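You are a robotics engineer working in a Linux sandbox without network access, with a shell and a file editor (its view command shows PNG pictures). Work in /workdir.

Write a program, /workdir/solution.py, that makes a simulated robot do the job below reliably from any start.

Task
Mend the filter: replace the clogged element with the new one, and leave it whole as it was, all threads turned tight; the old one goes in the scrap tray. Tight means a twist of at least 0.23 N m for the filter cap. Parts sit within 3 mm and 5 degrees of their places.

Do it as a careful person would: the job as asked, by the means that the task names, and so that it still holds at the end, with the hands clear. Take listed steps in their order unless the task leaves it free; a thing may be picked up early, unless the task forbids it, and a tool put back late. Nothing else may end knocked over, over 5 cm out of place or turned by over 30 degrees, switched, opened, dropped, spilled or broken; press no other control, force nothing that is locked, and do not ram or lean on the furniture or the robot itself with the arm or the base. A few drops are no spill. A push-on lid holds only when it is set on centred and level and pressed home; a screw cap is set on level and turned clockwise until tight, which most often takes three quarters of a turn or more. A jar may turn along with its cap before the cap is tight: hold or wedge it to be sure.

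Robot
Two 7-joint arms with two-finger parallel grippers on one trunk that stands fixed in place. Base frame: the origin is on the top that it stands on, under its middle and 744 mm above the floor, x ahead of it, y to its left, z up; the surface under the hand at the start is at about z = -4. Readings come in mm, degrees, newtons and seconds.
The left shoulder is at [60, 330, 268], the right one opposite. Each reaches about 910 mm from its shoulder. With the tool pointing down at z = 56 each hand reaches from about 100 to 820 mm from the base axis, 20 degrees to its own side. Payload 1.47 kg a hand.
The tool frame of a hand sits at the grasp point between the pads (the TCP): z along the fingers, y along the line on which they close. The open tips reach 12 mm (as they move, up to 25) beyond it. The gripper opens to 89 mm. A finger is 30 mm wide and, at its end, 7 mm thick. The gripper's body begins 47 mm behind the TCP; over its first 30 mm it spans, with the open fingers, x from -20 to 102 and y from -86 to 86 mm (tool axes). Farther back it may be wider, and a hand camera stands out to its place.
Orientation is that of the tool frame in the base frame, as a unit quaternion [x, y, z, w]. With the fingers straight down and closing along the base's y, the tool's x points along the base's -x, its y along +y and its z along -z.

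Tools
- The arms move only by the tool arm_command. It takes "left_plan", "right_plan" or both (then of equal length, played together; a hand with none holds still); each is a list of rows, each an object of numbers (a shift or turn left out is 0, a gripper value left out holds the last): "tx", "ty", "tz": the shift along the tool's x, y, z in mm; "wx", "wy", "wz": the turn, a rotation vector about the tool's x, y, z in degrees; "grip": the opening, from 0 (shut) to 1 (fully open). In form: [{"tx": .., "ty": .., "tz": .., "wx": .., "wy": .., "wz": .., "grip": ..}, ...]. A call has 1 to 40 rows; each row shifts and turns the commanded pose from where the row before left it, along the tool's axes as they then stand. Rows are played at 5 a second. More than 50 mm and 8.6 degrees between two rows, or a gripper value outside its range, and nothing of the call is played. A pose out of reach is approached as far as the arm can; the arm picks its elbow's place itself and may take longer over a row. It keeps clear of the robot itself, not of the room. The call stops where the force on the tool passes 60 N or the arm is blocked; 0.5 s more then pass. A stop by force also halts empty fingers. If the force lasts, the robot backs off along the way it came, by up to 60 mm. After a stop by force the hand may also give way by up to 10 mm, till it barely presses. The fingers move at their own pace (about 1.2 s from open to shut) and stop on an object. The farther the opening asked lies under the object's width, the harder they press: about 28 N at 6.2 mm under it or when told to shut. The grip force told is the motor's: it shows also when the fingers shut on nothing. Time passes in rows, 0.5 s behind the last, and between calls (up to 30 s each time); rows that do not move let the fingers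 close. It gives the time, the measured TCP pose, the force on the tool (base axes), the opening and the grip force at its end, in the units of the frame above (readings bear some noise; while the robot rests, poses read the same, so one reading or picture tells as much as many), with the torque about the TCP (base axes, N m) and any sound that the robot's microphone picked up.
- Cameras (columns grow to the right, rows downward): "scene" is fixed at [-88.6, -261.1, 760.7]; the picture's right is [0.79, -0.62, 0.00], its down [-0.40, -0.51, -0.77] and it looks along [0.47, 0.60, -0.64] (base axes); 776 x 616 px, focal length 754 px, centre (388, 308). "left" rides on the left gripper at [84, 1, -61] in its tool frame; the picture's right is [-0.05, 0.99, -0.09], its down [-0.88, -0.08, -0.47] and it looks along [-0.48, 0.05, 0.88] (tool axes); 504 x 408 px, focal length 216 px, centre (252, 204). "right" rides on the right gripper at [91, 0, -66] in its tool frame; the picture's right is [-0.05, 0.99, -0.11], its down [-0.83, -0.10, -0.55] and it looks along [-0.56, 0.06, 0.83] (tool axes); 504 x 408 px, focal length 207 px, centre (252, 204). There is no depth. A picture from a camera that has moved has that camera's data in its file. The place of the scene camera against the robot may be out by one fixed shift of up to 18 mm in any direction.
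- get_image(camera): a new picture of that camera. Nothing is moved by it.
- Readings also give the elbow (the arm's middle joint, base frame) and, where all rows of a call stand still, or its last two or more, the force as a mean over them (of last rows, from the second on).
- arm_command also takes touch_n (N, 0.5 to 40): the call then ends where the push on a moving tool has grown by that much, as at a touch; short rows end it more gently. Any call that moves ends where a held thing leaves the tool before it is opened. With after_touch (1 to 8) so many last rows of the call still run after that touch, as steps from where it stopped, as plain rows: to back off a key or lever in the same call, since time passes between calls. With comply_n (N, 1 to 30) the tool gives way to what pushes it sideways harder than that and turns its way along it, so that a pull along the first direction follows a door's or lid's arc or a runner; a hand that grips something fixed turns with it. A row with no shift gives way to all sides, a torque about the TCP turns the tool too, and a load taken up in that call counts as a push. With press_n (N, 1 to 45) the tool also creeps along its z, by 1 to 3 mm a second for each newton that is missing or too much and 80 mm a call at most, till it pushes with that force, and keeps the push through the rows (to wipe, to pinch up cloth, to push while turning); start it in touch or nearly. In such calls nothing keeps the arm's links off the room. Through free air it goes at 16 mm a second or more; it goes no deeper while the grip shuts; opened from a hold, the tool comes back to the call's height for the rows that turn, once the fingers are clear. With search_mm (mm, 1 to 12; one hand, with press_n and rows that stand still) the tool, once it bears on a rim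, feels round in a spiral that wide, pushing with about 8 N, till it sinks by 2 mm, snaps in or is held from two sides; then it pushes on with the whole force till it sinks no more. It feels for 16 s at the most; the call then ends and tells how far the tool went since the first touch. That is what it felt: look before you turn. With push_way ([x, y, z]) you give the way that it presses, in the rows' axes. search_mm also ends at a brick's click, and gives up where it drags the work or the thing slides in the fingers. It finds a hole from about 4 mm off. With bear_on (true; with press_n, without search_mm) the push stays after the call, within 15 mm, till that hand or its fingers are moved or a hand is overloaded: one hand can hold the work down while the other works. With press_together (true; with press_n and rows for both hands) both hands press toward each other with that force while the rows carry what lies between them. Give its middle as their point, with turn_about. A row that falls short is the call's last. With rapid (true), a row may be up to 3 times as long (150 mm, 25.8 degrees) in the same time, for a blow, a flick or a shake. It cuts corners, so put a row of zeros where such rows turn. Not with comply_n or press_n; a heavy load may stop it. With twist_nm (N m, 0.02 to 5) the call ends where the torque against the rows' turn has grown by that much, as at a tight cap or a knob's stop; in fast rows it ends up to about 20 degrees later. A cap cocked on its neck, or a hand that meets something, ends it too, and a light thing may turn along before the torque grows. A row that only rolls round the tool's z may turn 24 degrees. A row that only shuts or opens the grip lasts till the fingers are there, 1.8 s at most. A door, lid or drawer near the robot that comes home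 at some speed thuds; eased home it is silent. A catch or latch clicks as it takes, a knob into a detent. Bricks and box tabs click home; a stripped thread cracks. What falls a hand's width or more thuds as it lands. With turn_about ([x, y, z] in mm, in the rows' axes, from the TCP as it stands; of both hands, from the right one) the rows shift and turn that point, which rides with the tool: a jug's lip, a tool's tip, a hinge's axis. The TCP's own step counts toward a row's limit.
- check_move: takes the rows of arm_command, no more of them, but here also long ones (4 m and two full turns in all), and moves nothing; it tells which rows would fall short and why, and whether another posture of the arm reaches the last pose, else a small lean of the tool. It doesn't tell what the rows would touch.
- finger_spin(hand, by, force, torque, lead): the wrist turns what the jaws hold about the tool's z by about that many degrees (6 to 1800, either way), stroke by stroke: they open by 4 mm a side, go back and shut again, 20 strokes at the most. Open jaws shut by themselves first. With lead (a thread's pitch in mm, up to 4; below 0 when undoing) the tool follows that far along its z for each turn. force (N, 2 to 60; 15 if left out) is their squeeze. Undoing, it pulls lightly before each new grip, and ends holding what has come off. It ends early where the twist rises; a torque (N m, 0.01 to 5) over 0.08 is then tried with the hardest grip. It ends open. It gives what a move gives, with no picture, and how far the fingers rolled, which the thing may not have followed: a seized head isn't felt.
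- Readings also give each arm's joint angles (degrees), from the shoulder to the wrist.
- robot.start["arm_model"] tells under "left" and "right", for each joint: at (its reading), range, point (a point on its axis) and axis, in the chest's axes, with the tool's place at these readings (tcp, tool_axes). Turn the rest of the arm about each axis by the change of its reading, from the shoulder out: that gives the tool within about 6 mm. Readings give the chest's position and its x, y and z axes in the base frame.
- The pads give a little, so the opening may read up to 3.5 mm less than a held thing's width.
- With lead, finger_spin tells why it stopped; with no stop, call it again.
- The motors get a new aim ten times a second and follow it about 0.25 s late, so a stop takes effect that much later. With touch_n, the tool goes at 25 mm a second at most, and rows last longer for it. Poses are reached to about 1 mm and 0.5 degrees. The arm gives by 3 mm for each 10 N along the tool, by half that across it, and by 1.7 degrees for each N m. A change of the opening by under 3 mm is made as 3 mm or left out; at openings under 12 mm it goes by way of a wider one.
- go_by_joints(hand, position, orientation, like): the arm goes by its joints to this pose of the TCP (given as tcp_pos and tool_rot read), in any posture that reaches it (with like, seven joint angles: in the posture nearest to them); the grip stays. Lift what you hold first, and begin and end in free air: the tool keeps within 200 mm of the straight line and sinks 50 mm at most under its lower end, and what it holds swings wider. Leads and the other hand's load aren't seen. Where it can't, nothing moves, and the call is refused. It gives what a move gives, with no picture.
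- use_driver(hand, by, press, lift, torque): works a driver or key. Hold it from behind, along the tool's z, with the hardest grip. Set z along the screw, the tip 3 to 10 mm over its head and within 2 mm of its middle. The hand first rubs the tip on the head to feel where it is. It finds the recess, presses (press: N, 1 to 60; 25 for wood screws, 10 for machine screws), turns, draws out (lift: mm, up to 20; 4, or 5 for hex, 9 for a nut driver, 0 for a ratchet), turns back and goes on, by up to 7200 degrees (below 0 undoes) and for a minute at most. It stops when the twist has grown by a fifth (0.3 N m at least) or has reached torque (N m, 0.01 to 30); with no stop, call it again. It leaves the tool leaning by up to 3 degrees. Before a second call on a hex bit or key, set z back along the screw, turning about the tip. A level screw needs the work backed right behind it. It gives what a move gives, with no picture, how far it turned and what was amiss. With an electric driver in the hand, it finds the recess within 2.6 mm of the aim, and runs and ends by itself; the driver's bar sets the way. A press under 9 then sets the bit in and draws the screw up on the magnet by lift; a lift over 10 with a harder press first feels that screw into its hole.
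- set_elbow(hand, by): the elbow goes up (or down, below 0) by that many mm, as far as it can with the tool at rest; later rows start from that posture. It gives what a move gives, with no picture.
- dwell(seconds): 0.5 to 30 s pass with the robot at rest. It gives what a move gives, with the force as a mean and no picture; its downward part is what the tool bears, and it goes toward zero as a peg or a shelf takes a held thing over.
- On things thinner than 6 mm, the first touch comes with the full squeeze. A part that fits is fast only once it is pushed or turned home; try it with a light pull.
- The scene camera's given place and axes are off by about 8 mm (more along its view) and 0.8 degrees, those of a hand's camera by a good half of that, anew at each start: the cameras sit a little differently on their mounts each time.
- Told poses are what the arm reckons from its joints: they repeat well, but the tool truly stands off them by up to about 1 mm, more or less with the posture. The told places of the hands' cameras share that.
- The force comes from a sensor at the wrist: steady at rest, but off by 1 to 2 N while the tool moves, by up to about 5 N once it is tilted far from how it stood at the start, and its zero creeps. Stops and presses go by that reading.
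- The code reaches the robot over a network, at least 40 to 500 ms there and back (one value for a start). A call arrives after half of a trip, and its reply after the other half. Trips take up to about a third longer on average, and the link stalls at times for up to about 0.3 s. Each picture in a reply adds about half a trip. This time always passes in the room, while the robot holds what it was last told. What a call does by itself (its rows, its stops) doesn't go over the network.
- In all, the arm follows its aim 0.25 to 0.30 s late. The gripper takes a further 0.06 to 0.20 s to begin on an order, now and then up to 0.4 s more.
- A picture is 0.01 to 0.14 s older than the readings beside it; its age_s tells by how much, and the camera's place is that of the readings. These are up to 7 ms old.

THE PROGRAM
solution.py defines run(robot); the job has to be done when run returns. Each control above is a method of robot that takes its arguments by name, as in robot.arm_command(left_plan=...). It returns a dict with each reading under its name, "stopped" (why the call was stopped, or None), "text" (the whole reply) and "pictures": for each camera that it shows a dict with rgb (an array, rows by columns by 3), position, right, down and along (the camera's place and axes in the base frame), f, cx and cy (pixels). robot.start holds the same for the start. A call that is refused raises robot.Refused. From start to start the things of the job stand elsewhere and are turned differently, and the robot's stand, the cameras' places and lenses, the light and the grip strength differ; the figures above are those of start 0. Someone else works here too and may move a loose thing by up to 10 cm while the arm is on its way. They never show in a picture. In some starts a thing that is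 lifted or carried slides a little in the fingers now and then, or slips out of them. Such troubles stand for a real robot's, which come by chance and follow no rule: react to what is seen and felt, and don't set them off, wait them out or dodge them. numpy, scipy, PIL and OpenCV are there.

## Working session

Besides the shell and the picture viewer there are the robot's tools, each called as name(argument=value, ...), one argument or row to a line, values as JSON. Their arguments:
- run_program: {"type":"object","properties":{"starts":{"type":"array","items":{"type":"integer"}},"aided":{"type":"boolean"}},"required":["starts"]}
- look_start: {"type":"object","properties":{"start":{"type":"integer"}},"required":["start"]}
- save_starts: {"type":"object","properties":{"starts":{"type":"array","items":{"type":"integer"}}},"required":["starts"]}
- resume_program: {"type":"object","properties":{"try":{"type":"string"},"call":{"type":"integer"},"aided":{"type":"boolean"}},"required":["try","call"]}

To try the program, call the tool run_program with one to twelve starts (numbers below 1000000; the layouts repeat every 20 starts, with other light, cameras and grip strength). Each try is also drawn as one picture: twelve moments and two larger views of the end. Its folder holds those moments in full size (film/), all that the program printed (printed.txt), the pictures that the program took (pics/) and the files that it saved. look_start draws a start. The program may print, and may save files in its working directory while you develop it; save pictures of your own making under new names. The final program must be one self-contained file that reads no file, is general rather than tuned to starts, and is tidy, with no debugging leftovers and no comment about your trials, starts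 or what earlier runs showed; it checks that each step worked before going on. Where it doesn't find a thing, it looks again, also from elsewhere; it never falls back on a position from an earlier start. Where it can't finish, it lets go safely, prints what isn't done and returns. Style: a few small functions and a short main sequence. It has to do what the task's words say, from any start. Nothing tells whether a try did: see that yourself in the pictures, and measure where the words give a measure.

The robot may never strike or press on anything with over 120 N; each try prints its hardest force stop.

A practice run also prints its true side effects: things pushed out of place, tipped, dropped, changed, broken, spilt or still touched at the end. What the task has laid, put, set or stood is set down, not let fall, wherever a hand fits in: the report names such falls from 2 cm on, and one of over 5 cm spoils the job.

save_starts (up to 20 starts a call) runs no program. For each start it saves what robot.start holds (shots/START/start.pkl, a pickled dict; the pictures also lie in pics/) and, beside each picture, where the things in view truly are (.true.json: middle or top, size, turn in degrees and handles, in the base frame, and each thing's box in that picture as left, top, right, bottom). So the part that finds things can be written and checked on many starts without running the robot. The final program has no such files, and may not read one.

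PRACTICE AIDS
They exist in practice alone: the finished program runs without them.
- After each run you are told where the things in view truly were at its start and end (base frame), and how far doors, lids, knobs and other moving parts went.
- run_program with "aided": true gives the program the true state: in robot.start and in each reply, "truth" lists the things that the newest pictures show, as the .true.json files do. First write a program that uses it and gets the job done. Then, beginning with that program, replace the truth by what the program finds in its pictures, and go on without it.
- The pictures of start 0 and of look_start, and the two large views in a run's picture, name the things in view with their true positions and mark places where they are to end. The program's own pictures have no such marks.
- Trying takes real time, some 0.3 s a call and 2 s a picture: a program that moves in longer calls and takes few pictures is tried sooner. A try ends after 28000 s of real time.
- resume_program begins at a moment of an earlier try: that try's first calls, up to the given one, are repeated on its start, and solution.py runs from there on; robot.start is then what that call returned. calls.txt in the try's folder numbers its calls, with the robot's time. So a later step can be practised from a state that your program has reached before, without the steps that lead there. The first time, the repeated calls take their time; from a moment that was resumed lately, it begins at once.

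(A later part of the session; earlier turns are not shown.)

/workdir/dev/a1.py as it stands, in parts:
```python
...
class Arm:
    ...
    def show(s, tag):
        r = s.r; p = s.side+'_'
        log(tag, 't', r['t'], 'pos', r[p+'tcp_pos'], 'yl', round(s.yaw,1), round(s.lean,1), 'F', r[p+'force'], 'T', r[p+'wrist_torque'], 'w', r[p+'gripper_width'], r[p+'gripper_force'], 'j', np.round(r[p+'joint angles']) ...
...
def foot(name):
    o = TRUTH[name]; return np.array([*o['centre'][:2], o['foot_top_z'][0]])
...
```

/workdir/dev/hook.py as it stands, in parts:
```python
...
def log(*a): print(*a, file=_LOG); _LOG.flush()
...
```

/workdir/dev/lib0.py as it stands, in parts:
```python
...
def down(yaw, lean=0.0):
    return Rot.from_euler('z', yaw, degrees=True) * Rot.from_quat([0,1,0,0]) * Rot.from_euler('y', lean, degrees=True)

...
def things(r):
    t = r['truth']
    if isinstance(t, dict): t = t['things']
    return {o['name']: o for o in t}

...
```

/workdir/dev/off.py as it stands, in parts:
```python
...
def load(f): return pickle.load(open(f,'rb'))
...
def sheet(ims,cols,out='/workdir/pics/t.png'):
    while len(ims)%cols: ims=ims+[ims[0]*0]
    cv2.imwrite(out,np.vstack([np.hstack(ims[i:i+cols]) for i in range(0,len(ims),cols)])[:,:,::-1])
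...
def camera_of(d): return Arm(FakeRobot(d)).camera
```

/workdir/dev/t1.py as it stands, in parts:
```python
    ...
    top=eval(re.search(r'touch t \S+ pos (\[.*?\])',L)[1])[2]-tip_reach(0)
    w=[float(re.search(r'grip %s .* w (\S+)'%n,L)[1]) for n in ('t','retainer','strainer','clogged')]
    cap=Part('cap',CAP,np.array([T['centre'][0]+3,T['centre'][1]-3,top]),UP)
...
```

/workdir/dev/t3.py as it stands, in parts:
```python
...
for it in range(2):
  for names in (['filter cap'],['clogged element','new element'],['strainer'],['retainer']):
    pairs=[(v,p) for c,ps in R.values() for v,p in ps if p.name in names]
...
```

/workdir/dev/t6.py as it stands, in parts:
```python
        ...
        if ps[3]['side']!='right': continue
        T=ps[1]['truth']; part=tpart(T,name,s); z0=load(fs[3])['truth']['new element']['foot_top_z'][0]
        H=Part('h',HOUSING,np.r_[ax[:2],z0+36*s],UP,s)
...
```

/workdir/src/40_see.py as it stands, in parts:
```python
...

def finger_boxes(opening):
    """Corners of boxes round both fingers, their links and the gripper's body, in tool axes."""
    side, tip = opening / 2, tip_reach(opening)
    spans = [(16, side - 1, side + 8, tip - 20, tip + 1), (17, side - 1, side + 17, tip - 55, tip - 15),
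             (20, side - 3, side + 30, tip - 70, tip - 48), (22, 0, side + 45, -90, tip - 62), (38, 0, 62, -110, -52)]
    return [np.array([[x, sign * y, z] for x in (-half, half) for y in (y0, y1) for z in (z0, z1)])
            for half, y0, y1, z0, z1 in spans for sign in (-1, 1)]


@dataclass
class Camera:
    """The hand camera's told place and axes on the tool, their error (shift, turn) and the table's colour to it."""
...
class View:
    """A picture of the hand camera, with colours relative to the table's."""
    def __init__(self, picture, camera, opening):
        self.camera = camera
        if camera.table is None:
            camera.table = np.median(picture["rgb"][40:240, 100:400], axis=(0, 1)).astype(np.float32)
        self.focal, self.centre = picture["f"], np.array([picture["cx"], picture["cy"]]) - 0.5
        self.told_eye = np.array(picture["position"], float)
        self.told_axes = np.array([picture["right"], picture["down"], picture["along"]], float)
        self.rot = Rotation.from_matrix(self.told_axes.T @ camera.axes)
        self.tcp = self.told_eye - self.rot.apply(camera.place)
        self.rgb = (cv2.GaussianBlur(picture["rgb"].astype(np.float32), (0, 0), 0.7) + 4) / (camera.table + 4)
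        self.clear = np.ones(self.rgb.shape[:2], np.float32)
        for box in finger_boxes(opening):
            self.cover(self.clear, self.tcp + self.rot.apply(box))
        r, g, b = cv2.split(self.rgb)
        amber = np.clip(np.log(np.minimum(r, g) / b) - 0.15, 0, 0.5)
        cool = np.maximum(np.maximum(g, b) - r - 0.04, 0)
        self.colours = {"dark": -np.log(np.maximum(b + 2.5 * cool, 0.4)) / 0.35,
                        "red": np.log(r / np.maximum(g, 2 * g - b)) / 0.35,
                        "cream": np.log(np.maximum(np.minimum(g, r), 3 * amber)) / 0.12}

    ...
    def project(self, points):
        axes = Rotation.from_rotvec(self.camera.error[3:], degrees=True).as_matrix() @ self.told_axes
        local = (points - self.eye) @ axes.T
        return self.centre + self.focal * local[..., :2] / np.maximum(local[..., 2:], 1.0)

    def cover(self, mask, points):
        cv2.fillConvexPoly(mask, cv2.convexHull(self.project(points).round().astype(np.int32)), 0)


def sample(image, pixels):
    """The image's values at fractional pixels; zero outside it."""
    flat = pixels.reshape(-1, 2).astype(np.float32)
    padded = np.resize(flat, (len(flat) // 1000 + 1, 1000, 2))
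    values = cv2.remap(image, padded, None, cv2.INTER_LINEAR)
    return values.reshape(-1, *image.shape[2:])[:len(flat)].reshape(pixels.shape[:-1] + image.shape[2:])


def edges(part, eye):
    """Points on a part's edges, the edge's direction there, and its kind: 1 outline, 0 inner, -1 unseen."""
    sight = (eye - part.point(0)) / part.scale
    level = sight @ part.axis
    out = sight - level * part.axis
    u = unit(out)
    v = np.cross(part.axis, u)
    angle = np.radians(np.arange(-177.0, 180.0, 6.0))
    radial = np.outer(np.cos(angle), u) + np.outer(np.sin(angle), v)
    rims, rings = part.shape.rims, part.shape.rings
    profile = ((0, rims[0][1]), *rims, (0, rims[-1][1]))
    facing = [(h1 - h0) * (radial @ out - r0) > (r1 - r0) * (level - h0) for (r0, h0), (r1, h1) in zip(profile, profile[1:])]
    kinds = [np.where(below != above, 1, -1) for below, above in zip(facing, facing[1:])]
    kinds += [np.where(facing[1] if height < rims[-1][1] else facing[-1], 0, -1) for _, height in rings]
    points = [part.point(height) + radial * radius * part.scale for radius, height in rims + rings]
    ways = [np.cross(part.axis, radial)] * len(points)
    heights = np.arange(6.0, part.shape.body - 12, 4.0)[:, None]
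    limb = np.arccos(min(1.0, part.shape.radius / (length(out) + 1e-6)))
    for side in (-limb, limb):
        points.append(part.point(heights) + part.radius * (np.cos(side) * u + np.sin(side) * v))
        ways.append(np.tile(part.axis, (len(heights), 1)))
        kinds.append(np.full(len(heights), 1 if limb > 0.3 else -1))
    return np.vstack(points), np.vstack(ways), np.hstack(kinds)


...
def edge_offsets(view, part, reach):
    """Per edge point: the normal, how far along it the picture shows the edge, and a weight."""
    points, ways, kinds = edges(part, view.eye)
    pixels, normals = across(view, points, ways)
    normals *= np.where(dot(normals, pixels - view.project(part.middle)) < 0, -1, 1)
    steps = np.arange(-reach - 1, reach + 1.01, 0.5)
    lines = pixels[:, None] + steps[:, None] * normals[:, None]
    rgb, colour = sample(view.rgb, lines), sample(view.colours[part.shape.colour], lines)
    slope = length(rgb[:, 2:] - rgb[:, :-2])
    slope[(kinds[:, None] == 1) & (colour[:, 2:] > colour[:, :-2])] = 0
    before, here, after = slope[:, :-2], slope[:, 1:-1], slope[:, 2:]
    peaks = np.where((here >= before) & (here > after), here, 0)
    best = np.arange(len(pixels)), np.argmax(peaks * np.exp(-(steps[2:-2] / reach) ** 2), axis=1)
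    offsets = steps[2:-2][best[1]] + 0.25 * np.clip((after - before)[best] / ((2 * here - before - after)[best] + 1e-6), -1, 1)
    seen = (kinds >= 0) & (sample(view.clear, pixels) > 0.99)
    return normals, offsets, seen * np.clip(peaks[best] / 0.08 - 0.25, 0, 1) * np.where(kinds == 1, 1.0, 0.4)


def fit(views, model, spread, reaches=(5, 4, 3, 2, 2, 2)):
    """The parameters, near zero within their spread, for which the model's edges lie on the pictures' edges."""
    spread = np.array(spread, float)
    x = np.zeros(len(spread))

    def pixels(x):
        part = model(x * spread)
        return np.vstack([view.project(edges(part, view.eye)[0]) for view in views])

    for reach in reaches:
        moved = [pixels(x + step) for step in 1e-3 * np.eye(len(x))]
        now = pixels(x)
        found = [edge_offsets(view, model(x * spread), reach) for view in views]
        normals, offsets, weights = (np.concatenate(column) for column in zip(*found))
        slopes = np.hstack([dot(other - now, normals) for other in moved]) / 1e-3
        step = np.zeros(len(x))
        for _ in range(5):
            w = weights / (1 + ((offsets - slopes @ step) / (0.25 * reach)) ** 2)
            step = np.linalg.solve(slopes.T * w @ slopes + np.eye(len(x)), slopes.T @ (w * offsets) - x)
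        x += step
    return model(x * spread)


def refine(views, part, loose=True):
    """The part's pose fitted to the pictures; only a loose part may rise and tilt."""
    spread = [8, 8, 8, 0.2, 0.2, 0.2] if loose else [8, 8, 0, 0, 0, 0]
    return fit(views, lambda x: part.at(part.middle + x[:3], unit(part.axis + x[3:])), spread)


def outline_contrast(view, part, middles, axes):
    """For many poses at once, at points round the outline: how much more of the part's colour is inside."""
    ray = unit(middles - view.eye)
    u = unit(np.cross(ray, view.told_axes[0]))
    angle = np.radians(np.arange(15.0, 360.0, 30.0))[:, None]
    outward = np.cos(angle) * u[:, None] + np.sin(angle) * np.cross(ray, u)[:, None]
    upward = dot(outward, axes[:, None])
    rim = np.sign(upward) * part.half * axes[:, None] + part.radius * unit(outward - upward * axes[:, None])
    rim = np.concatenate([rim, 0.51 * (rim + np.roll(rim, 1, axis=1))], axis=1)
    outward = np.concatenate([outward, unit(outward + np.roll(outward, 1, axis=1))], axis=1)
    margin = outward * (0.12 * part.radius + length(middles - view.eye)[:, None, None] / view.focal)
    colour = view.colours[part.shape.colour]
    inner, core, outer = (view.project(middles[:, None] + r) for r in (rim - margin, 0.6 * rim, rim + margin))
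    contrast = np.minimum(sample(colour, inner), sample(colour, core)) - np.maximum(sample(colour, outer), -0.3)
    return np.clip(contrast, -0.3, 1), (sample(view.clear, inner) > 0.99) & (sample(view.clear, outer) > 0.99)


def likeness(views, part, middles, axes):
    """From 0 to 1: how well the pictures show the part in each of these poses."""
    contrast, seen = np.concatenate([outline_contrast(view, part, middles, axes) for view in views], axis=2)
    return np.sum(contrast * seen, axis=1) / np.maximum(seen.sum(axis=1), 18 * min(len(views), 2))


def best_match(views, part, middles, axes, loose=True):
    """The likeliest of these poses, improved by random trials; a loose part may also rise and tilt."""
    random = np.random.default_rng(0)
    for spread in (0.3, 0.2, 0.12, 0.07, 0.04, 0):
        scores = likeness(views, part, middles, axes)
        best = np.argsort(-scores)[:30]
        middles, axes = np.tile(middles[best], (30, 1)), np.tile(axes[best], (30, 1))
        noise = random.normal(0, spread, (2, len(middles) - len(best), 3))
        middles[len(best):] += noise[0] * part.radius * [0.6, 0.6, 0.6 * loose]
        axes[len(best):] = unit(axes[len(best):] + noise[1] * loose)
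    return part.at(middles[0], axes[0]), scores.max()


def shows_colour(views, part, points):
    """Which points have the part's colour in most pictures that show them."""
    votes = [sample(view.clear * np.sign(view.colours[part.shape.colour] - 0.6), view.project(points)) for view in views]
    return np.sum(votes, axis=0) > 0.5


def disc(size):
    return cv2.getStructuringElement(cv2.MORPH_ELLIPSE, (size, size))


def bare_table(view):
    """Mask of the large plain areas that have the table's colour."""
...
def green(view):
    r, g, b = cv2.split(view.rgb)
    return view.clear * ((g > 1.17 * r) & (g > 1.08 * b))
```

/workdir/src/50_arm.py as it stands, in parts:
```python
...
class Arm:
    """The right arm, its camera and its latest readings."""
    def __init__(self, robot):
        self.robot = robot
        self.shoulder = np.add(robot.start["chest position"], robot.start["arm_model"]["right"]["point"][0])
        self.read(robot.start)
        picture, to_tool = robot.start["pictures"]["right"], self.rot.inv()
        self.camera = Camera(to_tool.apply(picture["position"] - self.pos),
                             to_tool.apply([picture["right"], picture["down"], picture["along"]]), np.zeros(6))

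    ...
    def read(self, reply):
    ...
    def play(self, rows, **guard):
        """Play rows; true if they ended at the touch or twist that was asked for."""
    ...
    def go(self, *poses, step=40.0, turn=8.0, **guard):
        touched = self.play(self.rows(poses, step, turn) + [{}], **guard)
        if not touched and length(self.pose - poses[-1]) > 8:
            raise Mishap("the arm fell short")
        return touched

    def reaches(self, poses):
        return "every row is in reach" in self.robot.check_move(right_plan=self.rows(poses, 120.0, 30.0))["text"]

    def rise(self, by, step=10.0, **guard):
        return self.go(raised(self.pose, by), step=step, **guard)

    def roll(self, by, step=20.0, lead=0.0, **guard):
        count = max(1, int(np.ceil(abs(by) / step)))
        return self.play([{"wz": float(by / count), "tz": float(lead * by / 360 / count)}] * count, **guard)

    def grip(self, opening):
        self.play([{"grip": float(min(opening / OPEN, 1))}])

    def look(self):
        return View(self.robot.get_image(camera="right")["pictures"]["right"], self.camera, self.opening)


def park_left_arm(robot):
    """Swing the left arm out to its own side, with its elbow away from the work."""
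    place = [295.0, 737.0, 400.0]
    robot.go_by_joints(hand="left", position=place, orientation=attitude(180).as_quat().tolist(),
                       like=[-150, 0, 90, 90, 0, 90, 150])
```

```bash
cd /workdir && python - <<'E'
import pickle,glob,numpy as np,re
ref=pickle.load(open('dev/cal3.pkl','rb'))
for d in ref:
    L=open(d+'/log.txt').read(); z=[eval(m)[2] for m in re.findall(r'put filter cap .*? pos (\[.*?\])',L)]
    T=pickle.load(open(glob.glob(d+'/*cal.pkl')[0],'rb'))['truth']
    if len(z)>1: print(d[-7:],ref[d][1],z[1]-z[0],(z[1]-z[0])/ref[d][1], T['filter cap']['foot_top_z'][0]-T['new element']['foot_top_z'][0])
for d in sorted(glob.glob('runs/010*')):
    T=pickle.load(open(d+'/009_.pkl','rb'))['truth']; print(T['diesel scrap']['size'],T['filter cap']['size'][0],T['filter cap']['foot_top_z'][0]-T['new element']['foot_top_z'][0],end='; ')
E
cat > src/10_head.py <<'E'
"""Replace the element of a diesel fuel filter with the right arm and its hand camera.

Units are mm, degrees, N and N m in the base frame. A hand pose is (x, y, z, yaw, lean): yaw is the
heading of the camera's side of the hand, lean its tilt from the vertical about the closing line.
"""
from copy import copy
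from dataclasses import dataclass
from itertools import product

import cv2
import numpy as np
from scipy.spatial.transform import Rotation

UP = np.array([0.0, 0.0, 1.0])
OPEN = 89.0                                 # widest opening of the gripper
YAWS = np.arange(-135.0, 136.0, 15.0)       # what the wrist allows, counted from the arm's own heading
LEANS = (0.0, -15.0, 15.0, -25.0, 30.0, 45.0, 65.0)
RANDOM = np.random.default_rng(0)


class Mishap(Exception):
    """Something didn't go as planned."""


# ---------------------------------------------------------------- geometry

def wrap(angle, period=360.0):
    return (angle + period / 2) % period - period / 2


def length(v):
    return np.linalg.norm(v, axis=-1)


def unit(v):
    return v / (length(v)[..., None] + 1e-9)


def dot(a, b):
    return np.sum(a * b, axis=-1, keepdims=True)


def heading(v):
    return np.degrees(np.arctan2(v[..., 1], v[..., 0]))


def compass(angle):
    """Level unit vectors with the given headings."""
    a = np.radians(angle)
    return np.stack([np.cos(a), np.sin(a), np.zeros_like(a)], axis=-1)


def attitude(yaw, lean=0.0):
    return Rotation.from_euler("ZXY", np.stack(np.broadcast_arrays(yaw, 180.0, lean), axis=-1), degrees=True)


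def aim(point, yaw, lean, offset):
    """The hand pose that brings the offset, given in tool axes, onto the point."""
    return np.r_[point - attitude(yaw, lean).apply(offset), yaw, lean]


def raised(pose, by):
    return pose + np.array([0, 0, by, 0, 0])


def stages(poses, step, turn):
    """The straight way through the poses, cut into steps of at most so many mm and degrees."""
    counts = [max(1, length(d[:3]) / step, length(d[3:]) / turn) for d in np.diff(poses, axis=0)]
    return np.vstack([np.linspace(a, b, int(np.ceil(n)) + 1)[1:] for a, b, n in zip(poses, poses[1:], counts)])


def tip_reach(opening):
    """How far the finger tips stand beyond the TCP; they swing on links of 55 mm."""
    return np.sqrt(55.0 ** 2 - (opening / 2 - 9.0) ** 2) - 30.0


def box_corners(spans):
    """Per span (half width in x, from y, to y, from z, to z) the corners of that box and of its mirror image."""
    return np.array([list(product((-half, half), (sign * y0, sign * y1), (z0, z1)))
                     for half, y0, y1, z0, z1 in spans for sign in (-1, 1)])


def gripper_boxes(opening):
    """Boxes round the fingers, their links and the gripper's body, in tool axes."""
    side, tip = opening / 2, tip_reach(opening)
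    return box_corners([(16, side - 1, side + 8, tip - 20, tip + 1), (17, side - 1, side + 17, tip - 55, tip - 15),
                        (20, side - 3, side + 30, tip - 70, tip - 48), (22, 0, side + 42, -90, tip - 62),
                        (38, 0, 62, -110, -52)])


def hand_points(opening):
    """Points on the gripper, the camera and the wrist, in tool axes."""
    camera = list(product((70, 104), (-48, 0, 48), (-47,)))
    wrist = box_corners([(45, 0, 45, -170, -250)])
    return np.vstack([*gripper_boxes(opening), camera, *wrist])


E
cat > src/20_parts.py <<'E'
# ---------------------------------------------------------------- the filter's parts

@dataclass(frozen=True)
class Shape:
    """A round part at the filter's nominal size; heights count from its foot."""
    radius: float
    body: float             # height without the boss or hex head
    height: float
    seat: float = 0.0       # height of its foot over the table when it is set on the filter
    pinch: float = 0.0      # height at which the fingers take it
    width: float = 0.0      # and its width there
    colour: str = ""
    rims: tuple = ()        # (radius, height) of the corners of its profile
    rings: tuple = ()       # (radius, height) of further edges on its foot, side or top


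HOUSING = Shape(36.0, 72.0, 72.0)
ELEMENT = Shape(26.5, 72.0, 76.8, 42.0, 56.0, 54.0, "dark", ((26.8, 0.0), (26.8, 71.4)), ((6.7, 77.0), (10.0, 0.0)))
STRAINER = Shape(24.0, 12.0, 16.8, 114.0, 6.0, 47.5, "cream", ((24.0, 10.2), (24.0, 11.8)),
                 ((23.5, 1.6), (6.6, 17.0), (10.0, 0.0)))
RETAINER = Shape(18.0, 13.0, 13.0, 126.0, 6.5, 36.0, "red", ((17.8, 0.4), (17.7, 11.9)), ((10.0, 0.0),))
CAP = Shape(40.0, 86.3, 98.4, 71.0, 93.0, 37.5, "dark", ((38.8, -0.3), (39.0, 78.3), (32.0, 86.3)))
PITCH = 3.0                 # of the cap's thread
THREAD = 9.0                # how far the cap sinks along it


@dataclass(eq=False)
class Part:
    """A part and where it is believed to be: the middle of its body, and its axis from foot to top."""
    name: str
    shape: Shape
    middle: np.ndarray = None
    axis: np.ndarray = None
    scale: float = 1.0

    @property
    def radius(self):
        return self.shape.radius * self.scale

    @property
    def half(self):
        return self.shape.body * self.scale / 2

    @property
    def width(self):
        return self.shape.width * self.scale

    @property
    def tilt(self):
        return np.degrees(np.arccos(np.clip(self.axis[2], -1, 1)))

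    @property
    def drop(self):
        """How far its lowest point lies under its middle."""
        return self.half * abs(self.axis[2]) + self.radius * length(self.axis[:2])

    def pitch(self, yaw):
        """Its tilt toward a heading."""
        return np.degrees(np.arctan2(self.axis @ compass(yaw), self.axis[2]))

    def point(self, height):
        """The point of its axis at a nominal height."""
        return self.middle + self.axis * (height * self.scale - self.half)

    def surface(self, margin=0.0):
        """Points on its side."""
        u = unit(np.cross(self.axis, [0.8, 0.0, 0.6]))
        ring = compass(np.arange(0.0, 360.0, 20.0)) @ [u, np.cross(self.axis, u), self.axis]
        heights = np.linspace(0, self.shape.body, 4)[:, None, None]
        return (self.point(heights) + ring * (self.radius + margin)).reshape(-1, 3)

    def at(self, middle, axis=UP, scale=None):
        return Part(self.name, self.shape, middle, axis, scale or self.scale)

    def move_to(self, other):
        self.middle, self.axis, self.scale = other.middle, other.axis, other.scale


@dataclass
class Hold:
    """How a part sits in the fingers."""
    part: Part
    middle: np.ndarray      # in tool axes
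    upright: float          # the hand's lean at which the part stands upright
    exact: bool = False     # known well enough to fit the part

    def placed(self, tcp, rot):
        return self.part.at(tcp + rot.apply(self.middle), (rot * attitude(0, self.upright).inv()).apply(UP))


E
python - <<'E'
s=open('/workdir/src/40_see.py').read()
a=s.index('def finger_boxes'); b=s.index('@dataclass\nclass Camera')
s=s[:a]+s[b:]
s=s.replace('finger_boxes','gripper_boxes')
s=s.replace('''    kinds += [np.where(facing[1] if height < rims[-1][1] else facing[-1], 0, -1) for _, height in rings]''','''    kinds += [np.where(facing[0 if height <= 0 else 1 if height < rims[-1][1] else -1], 0, -1) for _, height in rings]''')
s=s.replace('''    slope[(kinds[:, None] == 1) & (colour[:, 2:] > colour[:, :-2])] = 0
''','''    if part.shape.colour != "cream":
        slope[(kinds[:, None] == 1) & (colour[:, 2:] > colour[:, :-2])] = 0
''')
s=s.replace('''    return normals, offsets, seen * np.clip(peaks[best] / 0.08 - 0.25, 0, 1) * np.where(kinds == 1, 1.0, 0.4)
''','''    return normals, offsets, np.clip(peaks[best] / 0.08 - 0.25, 0, 1), seen * np.where(kinds == 1, 1.0, 0.5)


def all_offsets(views, part, reach):
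    return [np.concatenate(column) for column in zip(*(edge_offsets(view, part, reach) for view in views))]
''')
s=s.replace('how far along it the picture shows the edge, and a weight','how far along it the picture shows an edge, how plainly, and a weight')
s=s.replace('''        found = [edge_offsets(view, model(x * spread), reach) for view in views]
        normals, offsets, weights = (np.concatenate(column) for column in zip(*found))
''','''        normals, offsets, plainness, weights = all_offsets(views, model(x * spread), reach)
''').replace("w = weights / (1 +","w = weights * plainness / (1 +")
s=s.replace('''def outline_contrast(''','''def support(views, part):
    """The weight of the part's edges that the pictures confirm, and of all that they should show."""
    _, offsets, plainness, weights = all_offsets(views, part, 3)
    return np.sum(weights * plainness * np.exp(-(offsets / 1.3) ** 2)), weights.sum()


def agreement(views, part):
    confirmed, expected = support(views, part)
    return confirmed / max(expected, 30)


def best_fit(views, guesses):
    """Of the poses fitted from these guesses, the one that the pictures speak for most."""
    return max((refine(views, guess) for guess in guesses), key=lambda part: np.dot(support(views, part), [1, -0.35]))


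def outline_contrast(''')
s=s.replace('''    random = np.random.default_rng(0)
''','').replace('random.normal','RANDOM.normal')
s=s.replace('''        self.clear = np.ones(self.rgb.shape[:2], np.float32)
        for box in gripper_boxes(opening):
            self.cover(self.clear, self.tcp + self.rot.apply(box))
''','''        self.clear = np.ones(self.rgb.shape[:2], np.float32)
        self.cover(self.tcp + self.rot.apply(box) for box in gripper_boxes(opening))
''')
s=s.replace('''    def cover(self, mask, points):
        cv2.fillConvexPoly(mask, cv2.convexHull(self.project(points).round().astype(np.int32)), 0)
''','''    def cover(self, bodies):
        """Mark what these bodies, each given by points, hide."""
        self.clear = self.clear.copy()
        for points in filter(len, bodies):
            cv2.fillConvexPoly(self.clear, cv2.convexHull(self.project(points).round().astype(np.int32)), 0)
        return self
''')
open('/workdir/src/40_see.py','w').write(s)
s=open('/workdir/src/50_arm.py').read()
s=s.replace('''        self.robot = robot
''','''        self.robot, self.hold = robot, None
''').replace('''    def look(self):''','''    def grips(self, part):
        """Shut the fingers; true if they stop at the part's width."""
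        self.grip(0)
        return abs(self.opening - part.width) < 5

    def look(self):''').replace("90, 150])","90, 120])")
open('/workdir/src/50_arm.py','w').write(s)
E
cat > src/45_bench.py <<'E'
# ---------------------------------------------------------------- the bench

CELL = 5.0
CELLS = np.dstack(np.meshgrid(np.arange(-100.0, 1000.0, CELL), np.arange(-650.0, 650.0, CELL), [0.0]))
TRAY = np.array([168.0, 127.0, 24.0])       # its nominal size
TRAY_FLOOR = 4.0
TALL = 300.0                                # the height assumed for things that aren't known
ROBOT_FEET = (((0, 0, 0), 55), ((60, 330, 0), 80), ((60, -330, 0), 80))


def cell_of(points):
    """Columns and rows of the map."""
    return np.clip((points - CELLS[0, 0])[..., :2] / CELL, 0, np.subtract(CELLS.shape[1::-1], 1)).round().astype(np.int32)


def distance_to(mask):
    return CELL * cv2.distanceTransform((~mask).astype(np.uint8), cv2.DIST_L2, 5)


def tray_depth(points, middle, turn):
    """How far inside the tray's rim these points lie."""
    local = (points - middle) @ compass([turn, turn + 90]).T
    return np.min(TRAY[:2] / 2 - abs(local), axis=-1)


class Bench:
    """What is known of the table and the things on it."""

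    def __init__(self):
        self.top = 0.0                      # the table's height
        self.bare = self.bulky = None       # maps of free table, and of large things and what wasn't seen
        self.tray = None                    # the middle of its floor, and its heading
        self.snags = []                     # hand poses that met something unforeseen
        self.housing, self.cap = Part("housing", HOUSING), Part("cap", CAP)
        self.retainer, self.strainer = Part("retainer", RETAINER), Part("strainer", STRAINER)
        self.old, self.new = Part("clogged element", ELEMENT), Part("new element", ELEMENT)

    def others(self, part):
        parts = self.housing, self.cap, self.retainer, self.strainer, self.old, self.new
        return [other for other in parts if other.middle is not None and (part is None or other.name != part.name)]

    def seated(self, part):
        return part.at(self.housing.point(part.shape.seat + part.shape.body / 2), UP, self.housing.scale)

    def set_filter(self, cap):
        """Take the closed filter's place and size from its cap."""
        self.cap.move_to(cap)
        self.new.scale = cap.scale
        self.housing.move_to(cap.at(np.r_[cap.middle[:2], self.top + cap.scale * HOUSING.body / 2]))
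        for part in (self.old, self.strainer, self.retainer):
            part.move_to(self.seated(part))

    def chart(self, views):
        """Map the table, the tray and what else stands about."""
        robot = np.any([length(CELLS - middle) < radius for middle, radius in ROBOT_FEET], axis=0)
        self.bare = ~robot & np.any([sample(bare_table(view), view.project(CELLS + UP * self.top)) > 0.5
                                     for view in views], axis=0)
        if not self.find_tray(views):
            raise Mishap("the scrap tray isn't in sight")
        low = self.bare | (tray_depth(CELLS, *self.tray) > -15)
        self.bulky = robot | (~low & (distance_to(distance_to(low) > 95) < 135))

    def find_tray(self, views):
        votes = sum(sample(2 * green(view) - view.clear, view.project(CELLS + UP * (self.top + TRAY[2] / 2)))
                    for view in views)
        patch, turns = CELLS[:45, :45], np.arange(0.0, 180.0, 4.0)
        floors = [(tray_depth(patch, patch[22, 22], turn) > 0).astype(np.float32) for turn in turns]
        votes = cv2.GaussianBlur(np.clip(votes, -0.5, 1), (0, 0), 1.5)
        scores = np.array([cv2.filter2D(votes, -1, floor / floor.sum()) for floor in floors])
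        turn, row, column = np.unravel_index(scores.argmax(), scores.shape)
        if scores.max() > 0.2:
            self.tray = CELLS[row, column] + UP * (self.top + TRAY_FLOOR), turns[turn]
        return scores.max() > 0.2

    def heights(self, without=None):
        """Map of the heights over the table."""
        heights = np.where(self.bulky, TALL, TRAY[2] * (abs(tray_depth(CELLS, *self.tray) - 2) < 5))
        for part in self.others(without):
            points = np.vstack([part.surface(), part.point(part.shape.height)])
            outline = cv2.fillConvexPoly(np.zeros_like(heights), cv2.convexHull(cell_of(points)), 1.0)
            heights = np.maximum(heights, outline * (points[:, 2].max() - self.top))
        fittings = length((CELLS - self.housing.middle)[..., :2]) < 76 * self.housing.scale
        return np.maximum(heights, 55 * fittings)

    def crowding(self, poses, points, without=None):
        """Per hand pose: how much these points of the tool intrude on a margin round all things."""
        heights = self.heights(without)
        room = np.array([distance_to(heights > level) for level in np.arange(1, TALL + 10, 10)])
        points = poses[:, None, :3] + np.einsum("nij,kj->nki", attitude(poses[:, 3], poses[:, 4]).as_matrix(), points)
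        level = np.clip((points[..., 2] - self.top - 8) // 10, 0, len(room) - 1).astype(int)
        column, row = np.moveaxis(cell_of(points), -1, 0)
        return np.sum(np.clip(1 - room[level, row, column] / 30, 0, 1) ** 3, axis=1)

    def free_places(self, margin, without=None):
        """Points of the table with this much free table round them."""
        free = distance_to(~self.bare | (self.heights(without) > 0) | (tray_depth(CELLS, *self.tray) > 0)) > margin
        return CELLS[::4, ::4][free[::4, ::4]] + UP * self.top

    def screened(self, views, part):
        """The views without what stands before the part."""
        def before(points, view):
            level = (points - part.middle) * [1, 1, 0]
            return points[(points[:, 2] > part.middle[2] - part.drop + 4) & (length(level) > part.radius + 4)
                          & (level @ (view.eye - part.middle) > 0) & ((points - view.eye) @ view.told_axes[2] > 20)]
        return [copy(view).cover(before(other.surface(2), view) for other in self.others(part)) for view in views]

    def search(self, views, part):
        """Where the part is likeliest: standing or lying on the table, or somewhere on the filter."""
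        spots = CELLS[~self.bulky] + UP * self.top
        for other in self.others(part):
            if other.shape.colour == part.shape.colour and other.radius >= part.radius:
                spots = spots[length((spots - other.middle)[:, :2]) > other.radius + 10]
        column = spots[length((spots - self.housing.middle)[:, :2]) < 50]
        groups = [(spots, axis) for axis in (UP, *compass([0, 45, 90, 135]))]
        groups.append((np.vstack([column + UP * z for z in np.arange(5, 150, 6)]), UP))
        poses = np.vstack([np.c_[feet + UP * part.at(None, axis).drop, np.tile(axis, (len(feet), 1))] for feet, axis in groups])
        return best_match(views, part, poses[:, :3], poses[:, 3:])


E
cat > src/60_move.py <<'E'
# ---------------------------------------------------------------- finding a way

def strain(arm, poses):
    """Per hand pose: a cost for stretching or cramping the arm, and for leaning or winding the hand."""
    along, out = attitude(poses[:, 3], poses[:, 4]).apply(UP), compass(arm.azimuth(poses))
    wrist = poses[:, :3] - 247 * along - 76 * unit(out - along * dot(out, along)) - arm.shoulder
    lifted = wrist + UP * np.maximum(220 - poses[:, 2:3], 0)
    winding, lean = abs(poses[:, 3] - arm.azimuth(poses)) / 300, abs(poses[:, 4]) / 30
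    return (np.maximum(length(lifted) - 590, 0) / 10 + np.maximum(270 - length(wrist), 0) / 30
            + lean + winding * (1 + 2 * lean))


def effort(arm, bench, poses, opening=OPEN, without=None):
    """Per hand pose: the arm's strain and the nearness of other things."""
    poses = np.array(poses)
    snags = sum(20 * np.exp(-(length(poses - snag) / 35) ** 2) for snag in bench.snags)
    return strain(arm, poses) + 2 * bench.crowding(poses, hand_points(opening), without) + snags


def route(arm, bench, goal):
    """Poses that lead up, and at the lowest clear height to above the goal."""
    points, carried = hand_points(arm.opening), arm.hold and arm.hold.part
    if carried:
        points = np.vstack([points, arm.hold.placed(0, Rotation.identity()).surface()])
    swung = np.r_[goal[:3], arm.yaw + arm.azimuth(goal) - arm.azimuth(arm.pos), goal[4]]
    for z in np.arange(min(arm.pos[2], goal[2], 400), 440, 10):
        way = [raised(pose, max(z - pose[2], 0)) for pose in (arm.pose, swung, goal)]
        if bench.crowding(stages(way, 15, 8), points, carried).max() < 0.3:
            break
    return way


def approach(arm, bench, poses, costs):
    """Go to above the cheapest pose in reach, and return that pose."""
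    for index in np.argsort(costs)[:12]:
        way = route(arm, bench, poses[index])
        if arm.reaches([*way, poses[index]]):
            arm.go(way[0], step=8 if arm.hold else 30)
            arm.go(*way[1:], step=25 if arm.hold else 40)
            return poses[index]
    raise Mishap("there is no pose in reach")


def feel(arm, bench, point):
    """The height of the surface near a point, by a touch with shut fingers."""
    poses = [aim(point + 20 * UP, arm.azimuth(point) + yaw, 0, UP * tip_reach(0)) for yaw in YAWS]
    pose = approach(arm, bench, poses, effort(arm, bench, poses))
    arm.grip(0)
    if arm.go(pose, step=5, touch_n=5) or not arm.rise(-40, step=1.5, touch_n=4):
        raise Mishap("a surface isn't where it seemed to be")
    height = arm.pos[2] - tip_reach(0)
    arm.rise(30)
    arm.grip(OPEN)
    return height


E
cat > src/70_find.py <<'E'
# ---------------------------------------------------------------- looking for things

def survey(arm):
    """Pictures of the whole table, each time from somewhat other places."""
    arm.rise(max(400 - arm.pos[2], 0), step=25)
    views = []
    for place in ((480, -150, 400), (330, -190, 400), (330, 0, 400), (300, 160, 390)):
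        place = place + RANDOM.uniform(-20, 20, 3) * [1, 1, 0]
        arm.go(np.r_[place, arm.azimuth(place) + 130, 12 + RANDOM.uniform(-5, 5)])
        if not arm.hold:
            arm.grip(OPEN)
        views.append(arm.look())
    return views


def inspect(arm, bench, part):
    """Close pictures of a part from up to three sides."""
    views, azimuth = [], arm.azimuth(part.middle)
    for side in np.copysign(120, arm.yaw - arm.azimuth(arm.pos)) * np.array([1, 0, -1]):
        choices = np.array(list(product((0, -20, 20), (0, -15, 15, -30, 30, -45, 45), (0, 40, 80, 140))))
        poses = [aim(part.middle, azimuth + side + turn, lean, UP * (part.drop + 80 + back)) for turn, lean, back in choices]
        costs = effort(arm, bench, poses) + abs(choices) @ [0.02, 0, 0.02]
        if costs.min() < 15:
            approach(arm, bench, poses, costs)
            arm.grip(OPEN)
            views.append(arm.look())
    if not views:
        raise Mishap(f"the {part.name} is out of reach")
    return views


def settled(views, bench, part):
    """A part that seems to stand upright on the table or on its seat does so exactly."""
    if part.tilt > 5:
        return part
    rests = [z for z in (bench.top + part.half, bench.seated(part).middle[2]) if abs(z - part.middle[2]) < 2.5]
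    return refine(views, part.at(np.r_[part.middle[:2], rests or part.middle[2]]), loose=False)


def locate(arm, bench, part):
    """Measure where a part is; search the whole table if it isn't where it was."""
    for _ in range(3):
        lost = part.middle is None
        if lost:
            views = survey(arm)
            bench.find_tray(views)
            part.move_to(bench.search(views, part))
        views = bench.screened(inspect(arm, bench, part), part)
        guesses = [part]
        if lost:
            near = best_match(views, part, part.middle + RANDOM.normal(0, 5, (3000, 3)), unit(RANDOM.normal(0, 1, (3000, 3))))
            guesses = [guess.at(guess.middle, sign * guess.axis) for guess in (part, near) for sign in (1, -1)]
        found = best_fit(views, guesses)
        if agreement(views, found) > 0.45:
            return part.move_to(settled(views, bench, found))
        part.middle = None
    raise Mishap(f"the {part.name} isn't to be found")


def calibrate(views, cap, top):
    """Fit the cap's axis and size together with the error of the camera's mount."""
    def model(x):
        views[0].camera.error = x[3:]
        scale = cap.scale + x[2]
        return cap.at(np.r_[cap.middle[:2] + x[:2], top - scale * (CAP.height - CAP.body / 2)], UP, scale)

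    cap = model(np.zeros(9))
    cap = best_match(views, cap, cap.middle + RANDOM.normal(0, 6, (500, 3)) * [1, 1, 0], UP, loose=False)
    return fit(views, model, [10, 10, 0.05, 5, 5, 5, 0.3, 0.3, 0.3], (16, 14, 12, 10, 8, 6, 4, 3, 2, 2, 2))


def measure_filter(arm, bench):
    """Find the filter's axis and size, and the camera's true place, from all round the cap."""
    head = bench.cap.point(CAP.height)
    head[2] = feel(arm, bench, head + 8 * UP)
    views = []
    for yaw, aside, above in ((-120, 0, 130), (-120, -5, 45), (-120, 90, 55), (0, 90, 55), (0, -5, 45),
                              (0, 0, 130), (120, 0, 130), (120, 90, 55), (120, -5, 45)):
        pose = aim(head, arm.azimuth(head) + yaw, 0, [aside, 0, above])
        way = route(arm, bench, pose)
        if arm.reaches(way):
            arm.go(*way)
            views.append(arm.look())
    scale = (head[2] - bench.top) / (CAP.seat - THREAD + CAP.height)
    cap = calibrate(views, bench.cap.at(head, UP, scale), head[2])
    if agreement(views, cap) < 0.5 or abs(cap.scale - scale) > 0.05:
        raise Mishap("the cap doesn't look as it should")
    bench.set_filter(cap)


def take_stock(arm, bench):
    """Find the table, the filter, the new element and the tray."""
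    arm.camera.error = np.zeros(6)
    views = survey(arm)
    bench.chart(views)
    middles = CELLS[~bench.bulky] + UP * (bench.top + CAP.seat - THREAD + CAP.body / 2)
    bench.set_filter(best_match(views, bench.cap, middles, UP, loose=False))
    bench.new.move_to(bench.search(views, bench.new))
    bench.top = feel(arm, bench, handy_places(arm, bench, bench.cap.middle, 70)[0])
    measure_filter(arm, bench)
    bench.chart(views)
    bench.new.move_to(bench.search(views, bench.new))
    return True


E
cat > src/80_handle.py <<'E'
# ---------------------------------------------------------------- handling the parts

def tilt_left(upright):
    """The quarter turns by which a held part still lies over when the hand sets it down."""
    return next(tilt for tilt in (0, 90, -90, 180, -180) if -38 <= upright - tilt <= 70)


def grasp(part, yaw, lean):
    """The hand pose that takes a part. A leaning hand takes a disc or the cap's head with its pads' corners."""
    reach, upright = tip_reach(part.width), wrap(lean + part.pitch(yaw))
    if part.shape is ELEMENT:
        return aim(part.point(ELEMENT.pinch) if part.tilt < 45 else part.middle, yaw, lean, [0, 0, reach - 12])
    flat = upright if abs(upright) < 135 else wrap(upright, 180)
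    return aim(part.point(part.shape.pinch), yaw, lean, [-12 * np.clip(flat / 15, -1, 1), 0, reach - 3.5])


def grasps(arm, part, leans=LEANS):
    """All hand poses whose fingers close across the part's axis."""
    azimuth = arm.azimuth(part.middle)
    yaws = [*YAWS] if length(part.axis[:2]) < 0.1 else wrap(heading(part.axis) - azimuth + np.array([0, 180]))
    return [grasp(part, azimuth + yaw, lean) for yaw in yaws if abs(yaw) < 160 for lean in leans]


def handy_places(arm, bench, near, margin, without=None):
    """Free places on the table, the nearest and easiest to reach first."""
    places = bench.free_places(margin, without)
    if not len(places):
        raise Mishap("there is no free place on the table")
    costs = strain(arm, np.c_[places + 40 * UP, arm.azimuth(places), np.zeros(len(places))]) + length(places - near) / 200
    return places[np.argsort(costs)]


def close_on(arm, bench, part, pose):
    """Come down round the part and shut the fingers on it."""
    arm.grip(part.width + 20)
    above = aim(pose[:3] + 6 * UP, *pose[3:], 12 * UP)
    arm.go(above, step=5, touch_n=5) or arm.go(pose, step=3, touch_n=5)
    if length(arm.pos - pose[:3]) > 2.5:
        bench.snags.append(pose)
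        raise Mishap(f"the hand met something on its way to the {part.name}")
    if not arm.grips(part):
        raise Mishap(f"the {part.name} isn't between the fingers")


def pick(arm, bench, part, target):
    """Take a part so that it can be stood upright, and so that the arm reaches the target with it."""
    poses = grasps(arm, part)
    costs = effort(arm, bench, poses, part.width + 20, part)
    costs += [abs(tilt_left(wrap(lean + part.pitch(yaw)))) / 15 for *_, yaw, lean in poses]
    if target and part.tilt < 1:
        there = {lean: effort(arm, bench, grasps(arm, target, [lean]), part.width + 14, part).min() for lean in LEANS}
        costs += [there[lean] for *_, lean in poses]
    close_on(arm, bench, part, approach(arm, bench, poses, costs))
    middle = arm.rot.inv().apply(part.middle - arm.pos) * [1, 0, 1]
    arm.hold = Hold(part, middle, wrap(arm.lean + part.pitch(arm.yaw)), exact=part.tilt < 1)


def check_hold(arm):
    """Look at the part in the fingers; returns the picture, with the part covered."""
    hold = arm.hold
    if not arm.grips(hold.part):
        raise Mishap(f"the {hold.part.name} slipped out")
    view = arm.look()
    believed = hold.placed(view.tcp, view.rot)
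    seen = best_fit([view], [Hold(hold.part, hold.middle + [x, 0, z], hold.upright + turn).placed(view.tcp, view.rot)
                             for x, z, turn in product((0, -5, 5), (0, -5, 5), (0, -15, 15))])
    upright = wrap(arm.lean + seen.pitch(arm.yaw))
    if (length(view.project(seen.middle) - view.project(believed.middle)) > 3
            or length(seen.middle - believed.middle) > 4 or abs(wrap(upright - hold.upright)) > 5):
        if agreement([view], seen) > max(0.45, agreement([view], believed) + 0.15):
            arm.hold = Hold(hold.part, view.rot.inv().apply(seen.middle - view.tcp) * [1, 0, 1], upright)
            raise Mishap(f"the {hold.part.name} slid in the fingers")
    return view.cover([believed.surface(2)])


def lower(arm, pose):
    """Lower the held part toward a pose till it rests; returns how far above the pose that was."""
    if not arm.go(raised(pose, 20), step=5, touch_n=6):
        if length(arm.pos[:2] - pose[:2]) > 0.7:
            arm.go(raised(pose, 20))
        if not arm.go(raised(pose, -12), step=2, touch_n=7):
            raise Mishap(f"the {arm.hold.part.name} found no rest")
    return arm.pos[2] - pose[2]


def release(arm):
    part = arm.hold.part
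    part.move_to(arm.hold.placed(arm.pos, arm.rot))
    arm.hold = None
    arm.grip(arm.opening + 14)
    arm.go(aim(arm.pos + 20 * UP, arm.yaw, arm.lean, 20 * UP), step=8)


def set_down(arm, bench, pose):
    if lower(arm, pose) > 8:
        bench.snags.append(pose)
        raise Mishap(f"something is in the way of the {arm.hold.part.name}")
    release(arm)


def set_aside(arm, bench):
    """Set the held part on a free place, as upright as it can be; if it lies over, with room to turn it further."""
    hold, tilt = arm.hold, tilt_left(arm.hold.upright)
    part = hold.part
    height = part.radius if abs(tilt) == 90 else part.half if tilt == 0 else part.shape.height * part.scale - part.half
    places = handy_places(arm, bench, arm.pos, part.radius + 50, part)
    places = places[:400:8] if tilt or abs(hold.upright) > 35 else places[:30]
    poses, *later = ([aim(place + UP * height, arm.azimuth(place) + yaw, lean, hold.middle) for place in places for yaw in YAWS]
                     for lean in ([hold.upright - tilt, min(LEANS), max(LEANS)] if tilt else [hold.upright]))
    costs = sum(effort(arm, bench, some, part.width + 20, part) for some in (poses, *later)) + np.linspace(0, 0.5, len(poses))
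    pose = approach(arm, bench, poses, costs)
    check_hold(arm)
    set_down(arm, bench, pose)


def carry_to(arm, bench, target):
    """Bring the held part upright over its target; returns the hand's pose there."""
    hold = arm.hold
    poses = [aim(target.middle, arm.azimuth(target.middle) + yaw, hold.upright, hold.middle) for yaw in YAWS]
    return approach(arm, bench, poses, effort(arm, bench, poses, hold.part.width + 14, hold.part))


# ---------------------------------------------------------------- the steps; each returns true once it is done

def park(arm, bench, part):
    """Stand a part on the table."""
    if not arm.hold:
        locate(arm, bench, part)
        if part.tilt < 1 and abs(part.point(0)[2] - bench.top) < 1:
            return True
        pick(arm, bench, part, None)
    set_aside(arm, bench)


def scrap(arm, bench, part):
    """Put a part in the scrap tray."""
    def target():
        return part.at(bench.tray[0] + UP * part.half)

    if not arm.hold:
        locate(arm, bench, part)
        if tray_depth(part.surface(), *bench.tray).min() > 0 and part.middle[2] - part.drop < bench.tray[0][2] + 4:
            return True
        pick(arm, bench, part, target())
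    if not arm.hold.exact:
        return set_aside(arm, bench)
    planned = target()
    pose = carry_to(arm, bench, planned)
    if not bench.find_tray([check_hold(arm)]):
        bench.find_tray(survey(arm))
    elif length(target().middle - planned.middle) < 20:
        set_down(arm, bench, pose)


def install(arm, bench, part, under=None):
    """Set a part on its seat in the filter."""
    target = bench.seated(part)
    if not arm.hold:
        locate(arm, bench, part)
        if part.tilt < 1 and length(part.middle - target.middle) < 2.5:
            return True
        pick(arm, bench, part, target)
    if not arm.hold.exact:
        return set_aside(arm, bench)
    pose = carry_to(arm, bench, target)
    check_hold(arm)
    if lower(arm, pose) > 2.3:
        arm.play([{}] * 3, press_n=8, search_mm=4, push_way=arm.rot.inv().apply(-UP).tolist())
    if arm.pos[2] - pose[2] > 2.3:
        arm.hold.exact = False
        raise Mishap(f"the {part.name} didn't go home")
    release(arm)


def take_head(arm, bench, yaw):
    """Grip the head of the cap on the filter, with the wrist wound to one side."""
    pose = grasp(bench.cap, arm.azimuth(bench.cap.middle) + yaw, 0)
    pose[:2] = bench.housing.middle[:2]
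    if length(arm.pos - pose[:3]) < 5:
        arm.grip(bench.cap.width + 20)
        arm.roll(arm.yaw - pose[3])
        arm.go(pose)
        if not arm.grips(bench.cap):
            raise Mishap("the cap isn't between the fingers")
    else:
        close_on(arm, bench, bench.cap, approach(arm, bench, [pose], [0]))


def turn_cap(arm, bench, by, step, twist):
    """Turn the gripped cap along its thread; true if the twist grew by this much."""
    start = arm.pos[2]
    stopped = arm.roll(by, step, PITCH, twist_nm=twist)
    bench.cap.middle = bench.cap.middle + UP * (arm.pos[2] - start)
    return stopped


def unscrew(arm, bench):
    """Turn the cap stroke by stroke till it follows a light pull; ends holding it."""
    for _ in range(8):
        take_head(arm, bench, -120)
        if turn_cap(arm, bench, -240, 20, 2.0):
            raise Mishap("the cap doesn't turn")
        middle = arm.rot.inv().apply(bench.cap.middle - arm.pos) * [1, 0, 1]
        if not arm.rise(10, step=2, touch_n=6):
            arm.hold = Hold(bench.cap, middle, 0.0)
            return True


def screw_on(arm, bench):
    """Turn the cap down till it begins to bind, then slowly till it is tight."""
    for _ in range(8):
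        take_head(arm, bench, 120)
        if turn_cap(arm, bench, 240, 12, 0.12):
            break
    take_head(arm, bench, 120)
    for _ in range(25):
        if turn_cap(arm, bench, 8, 0.5, max(TIGHT - max(arm.twist, 0), 0.05)):
            break
    else:
        raise Mishap("the cap doesn't get tight")
    arm.grip(bench.cap.width + 20)
    arm.rise(40)
    return bench.seated(bench.cap).point(CAP.height)[2] - feel(arm, bench, bench.cap.point(CAP.height)) > THREAD - 3


E
cat > src/90_run.py <<'E'
# ---------------------------------------------------------------- the job

def regain(arm):
    """After a mishap: note a part that is no longer held, and free the fingers if they hold nothing."""
    if arm.hold and not arm.grips(arm.hold.part):
        arm.hold.part.middle, arm.hold = None, None
    if not arm.hold:
        arm.grip(arm.opening + 14)


def persist(arm, bench, step, *parts):
    """Repeat a step till it is done; false if that doesn't come about."""
    for _ in range(14):
        try:
            if step(arm, bench, *parts):
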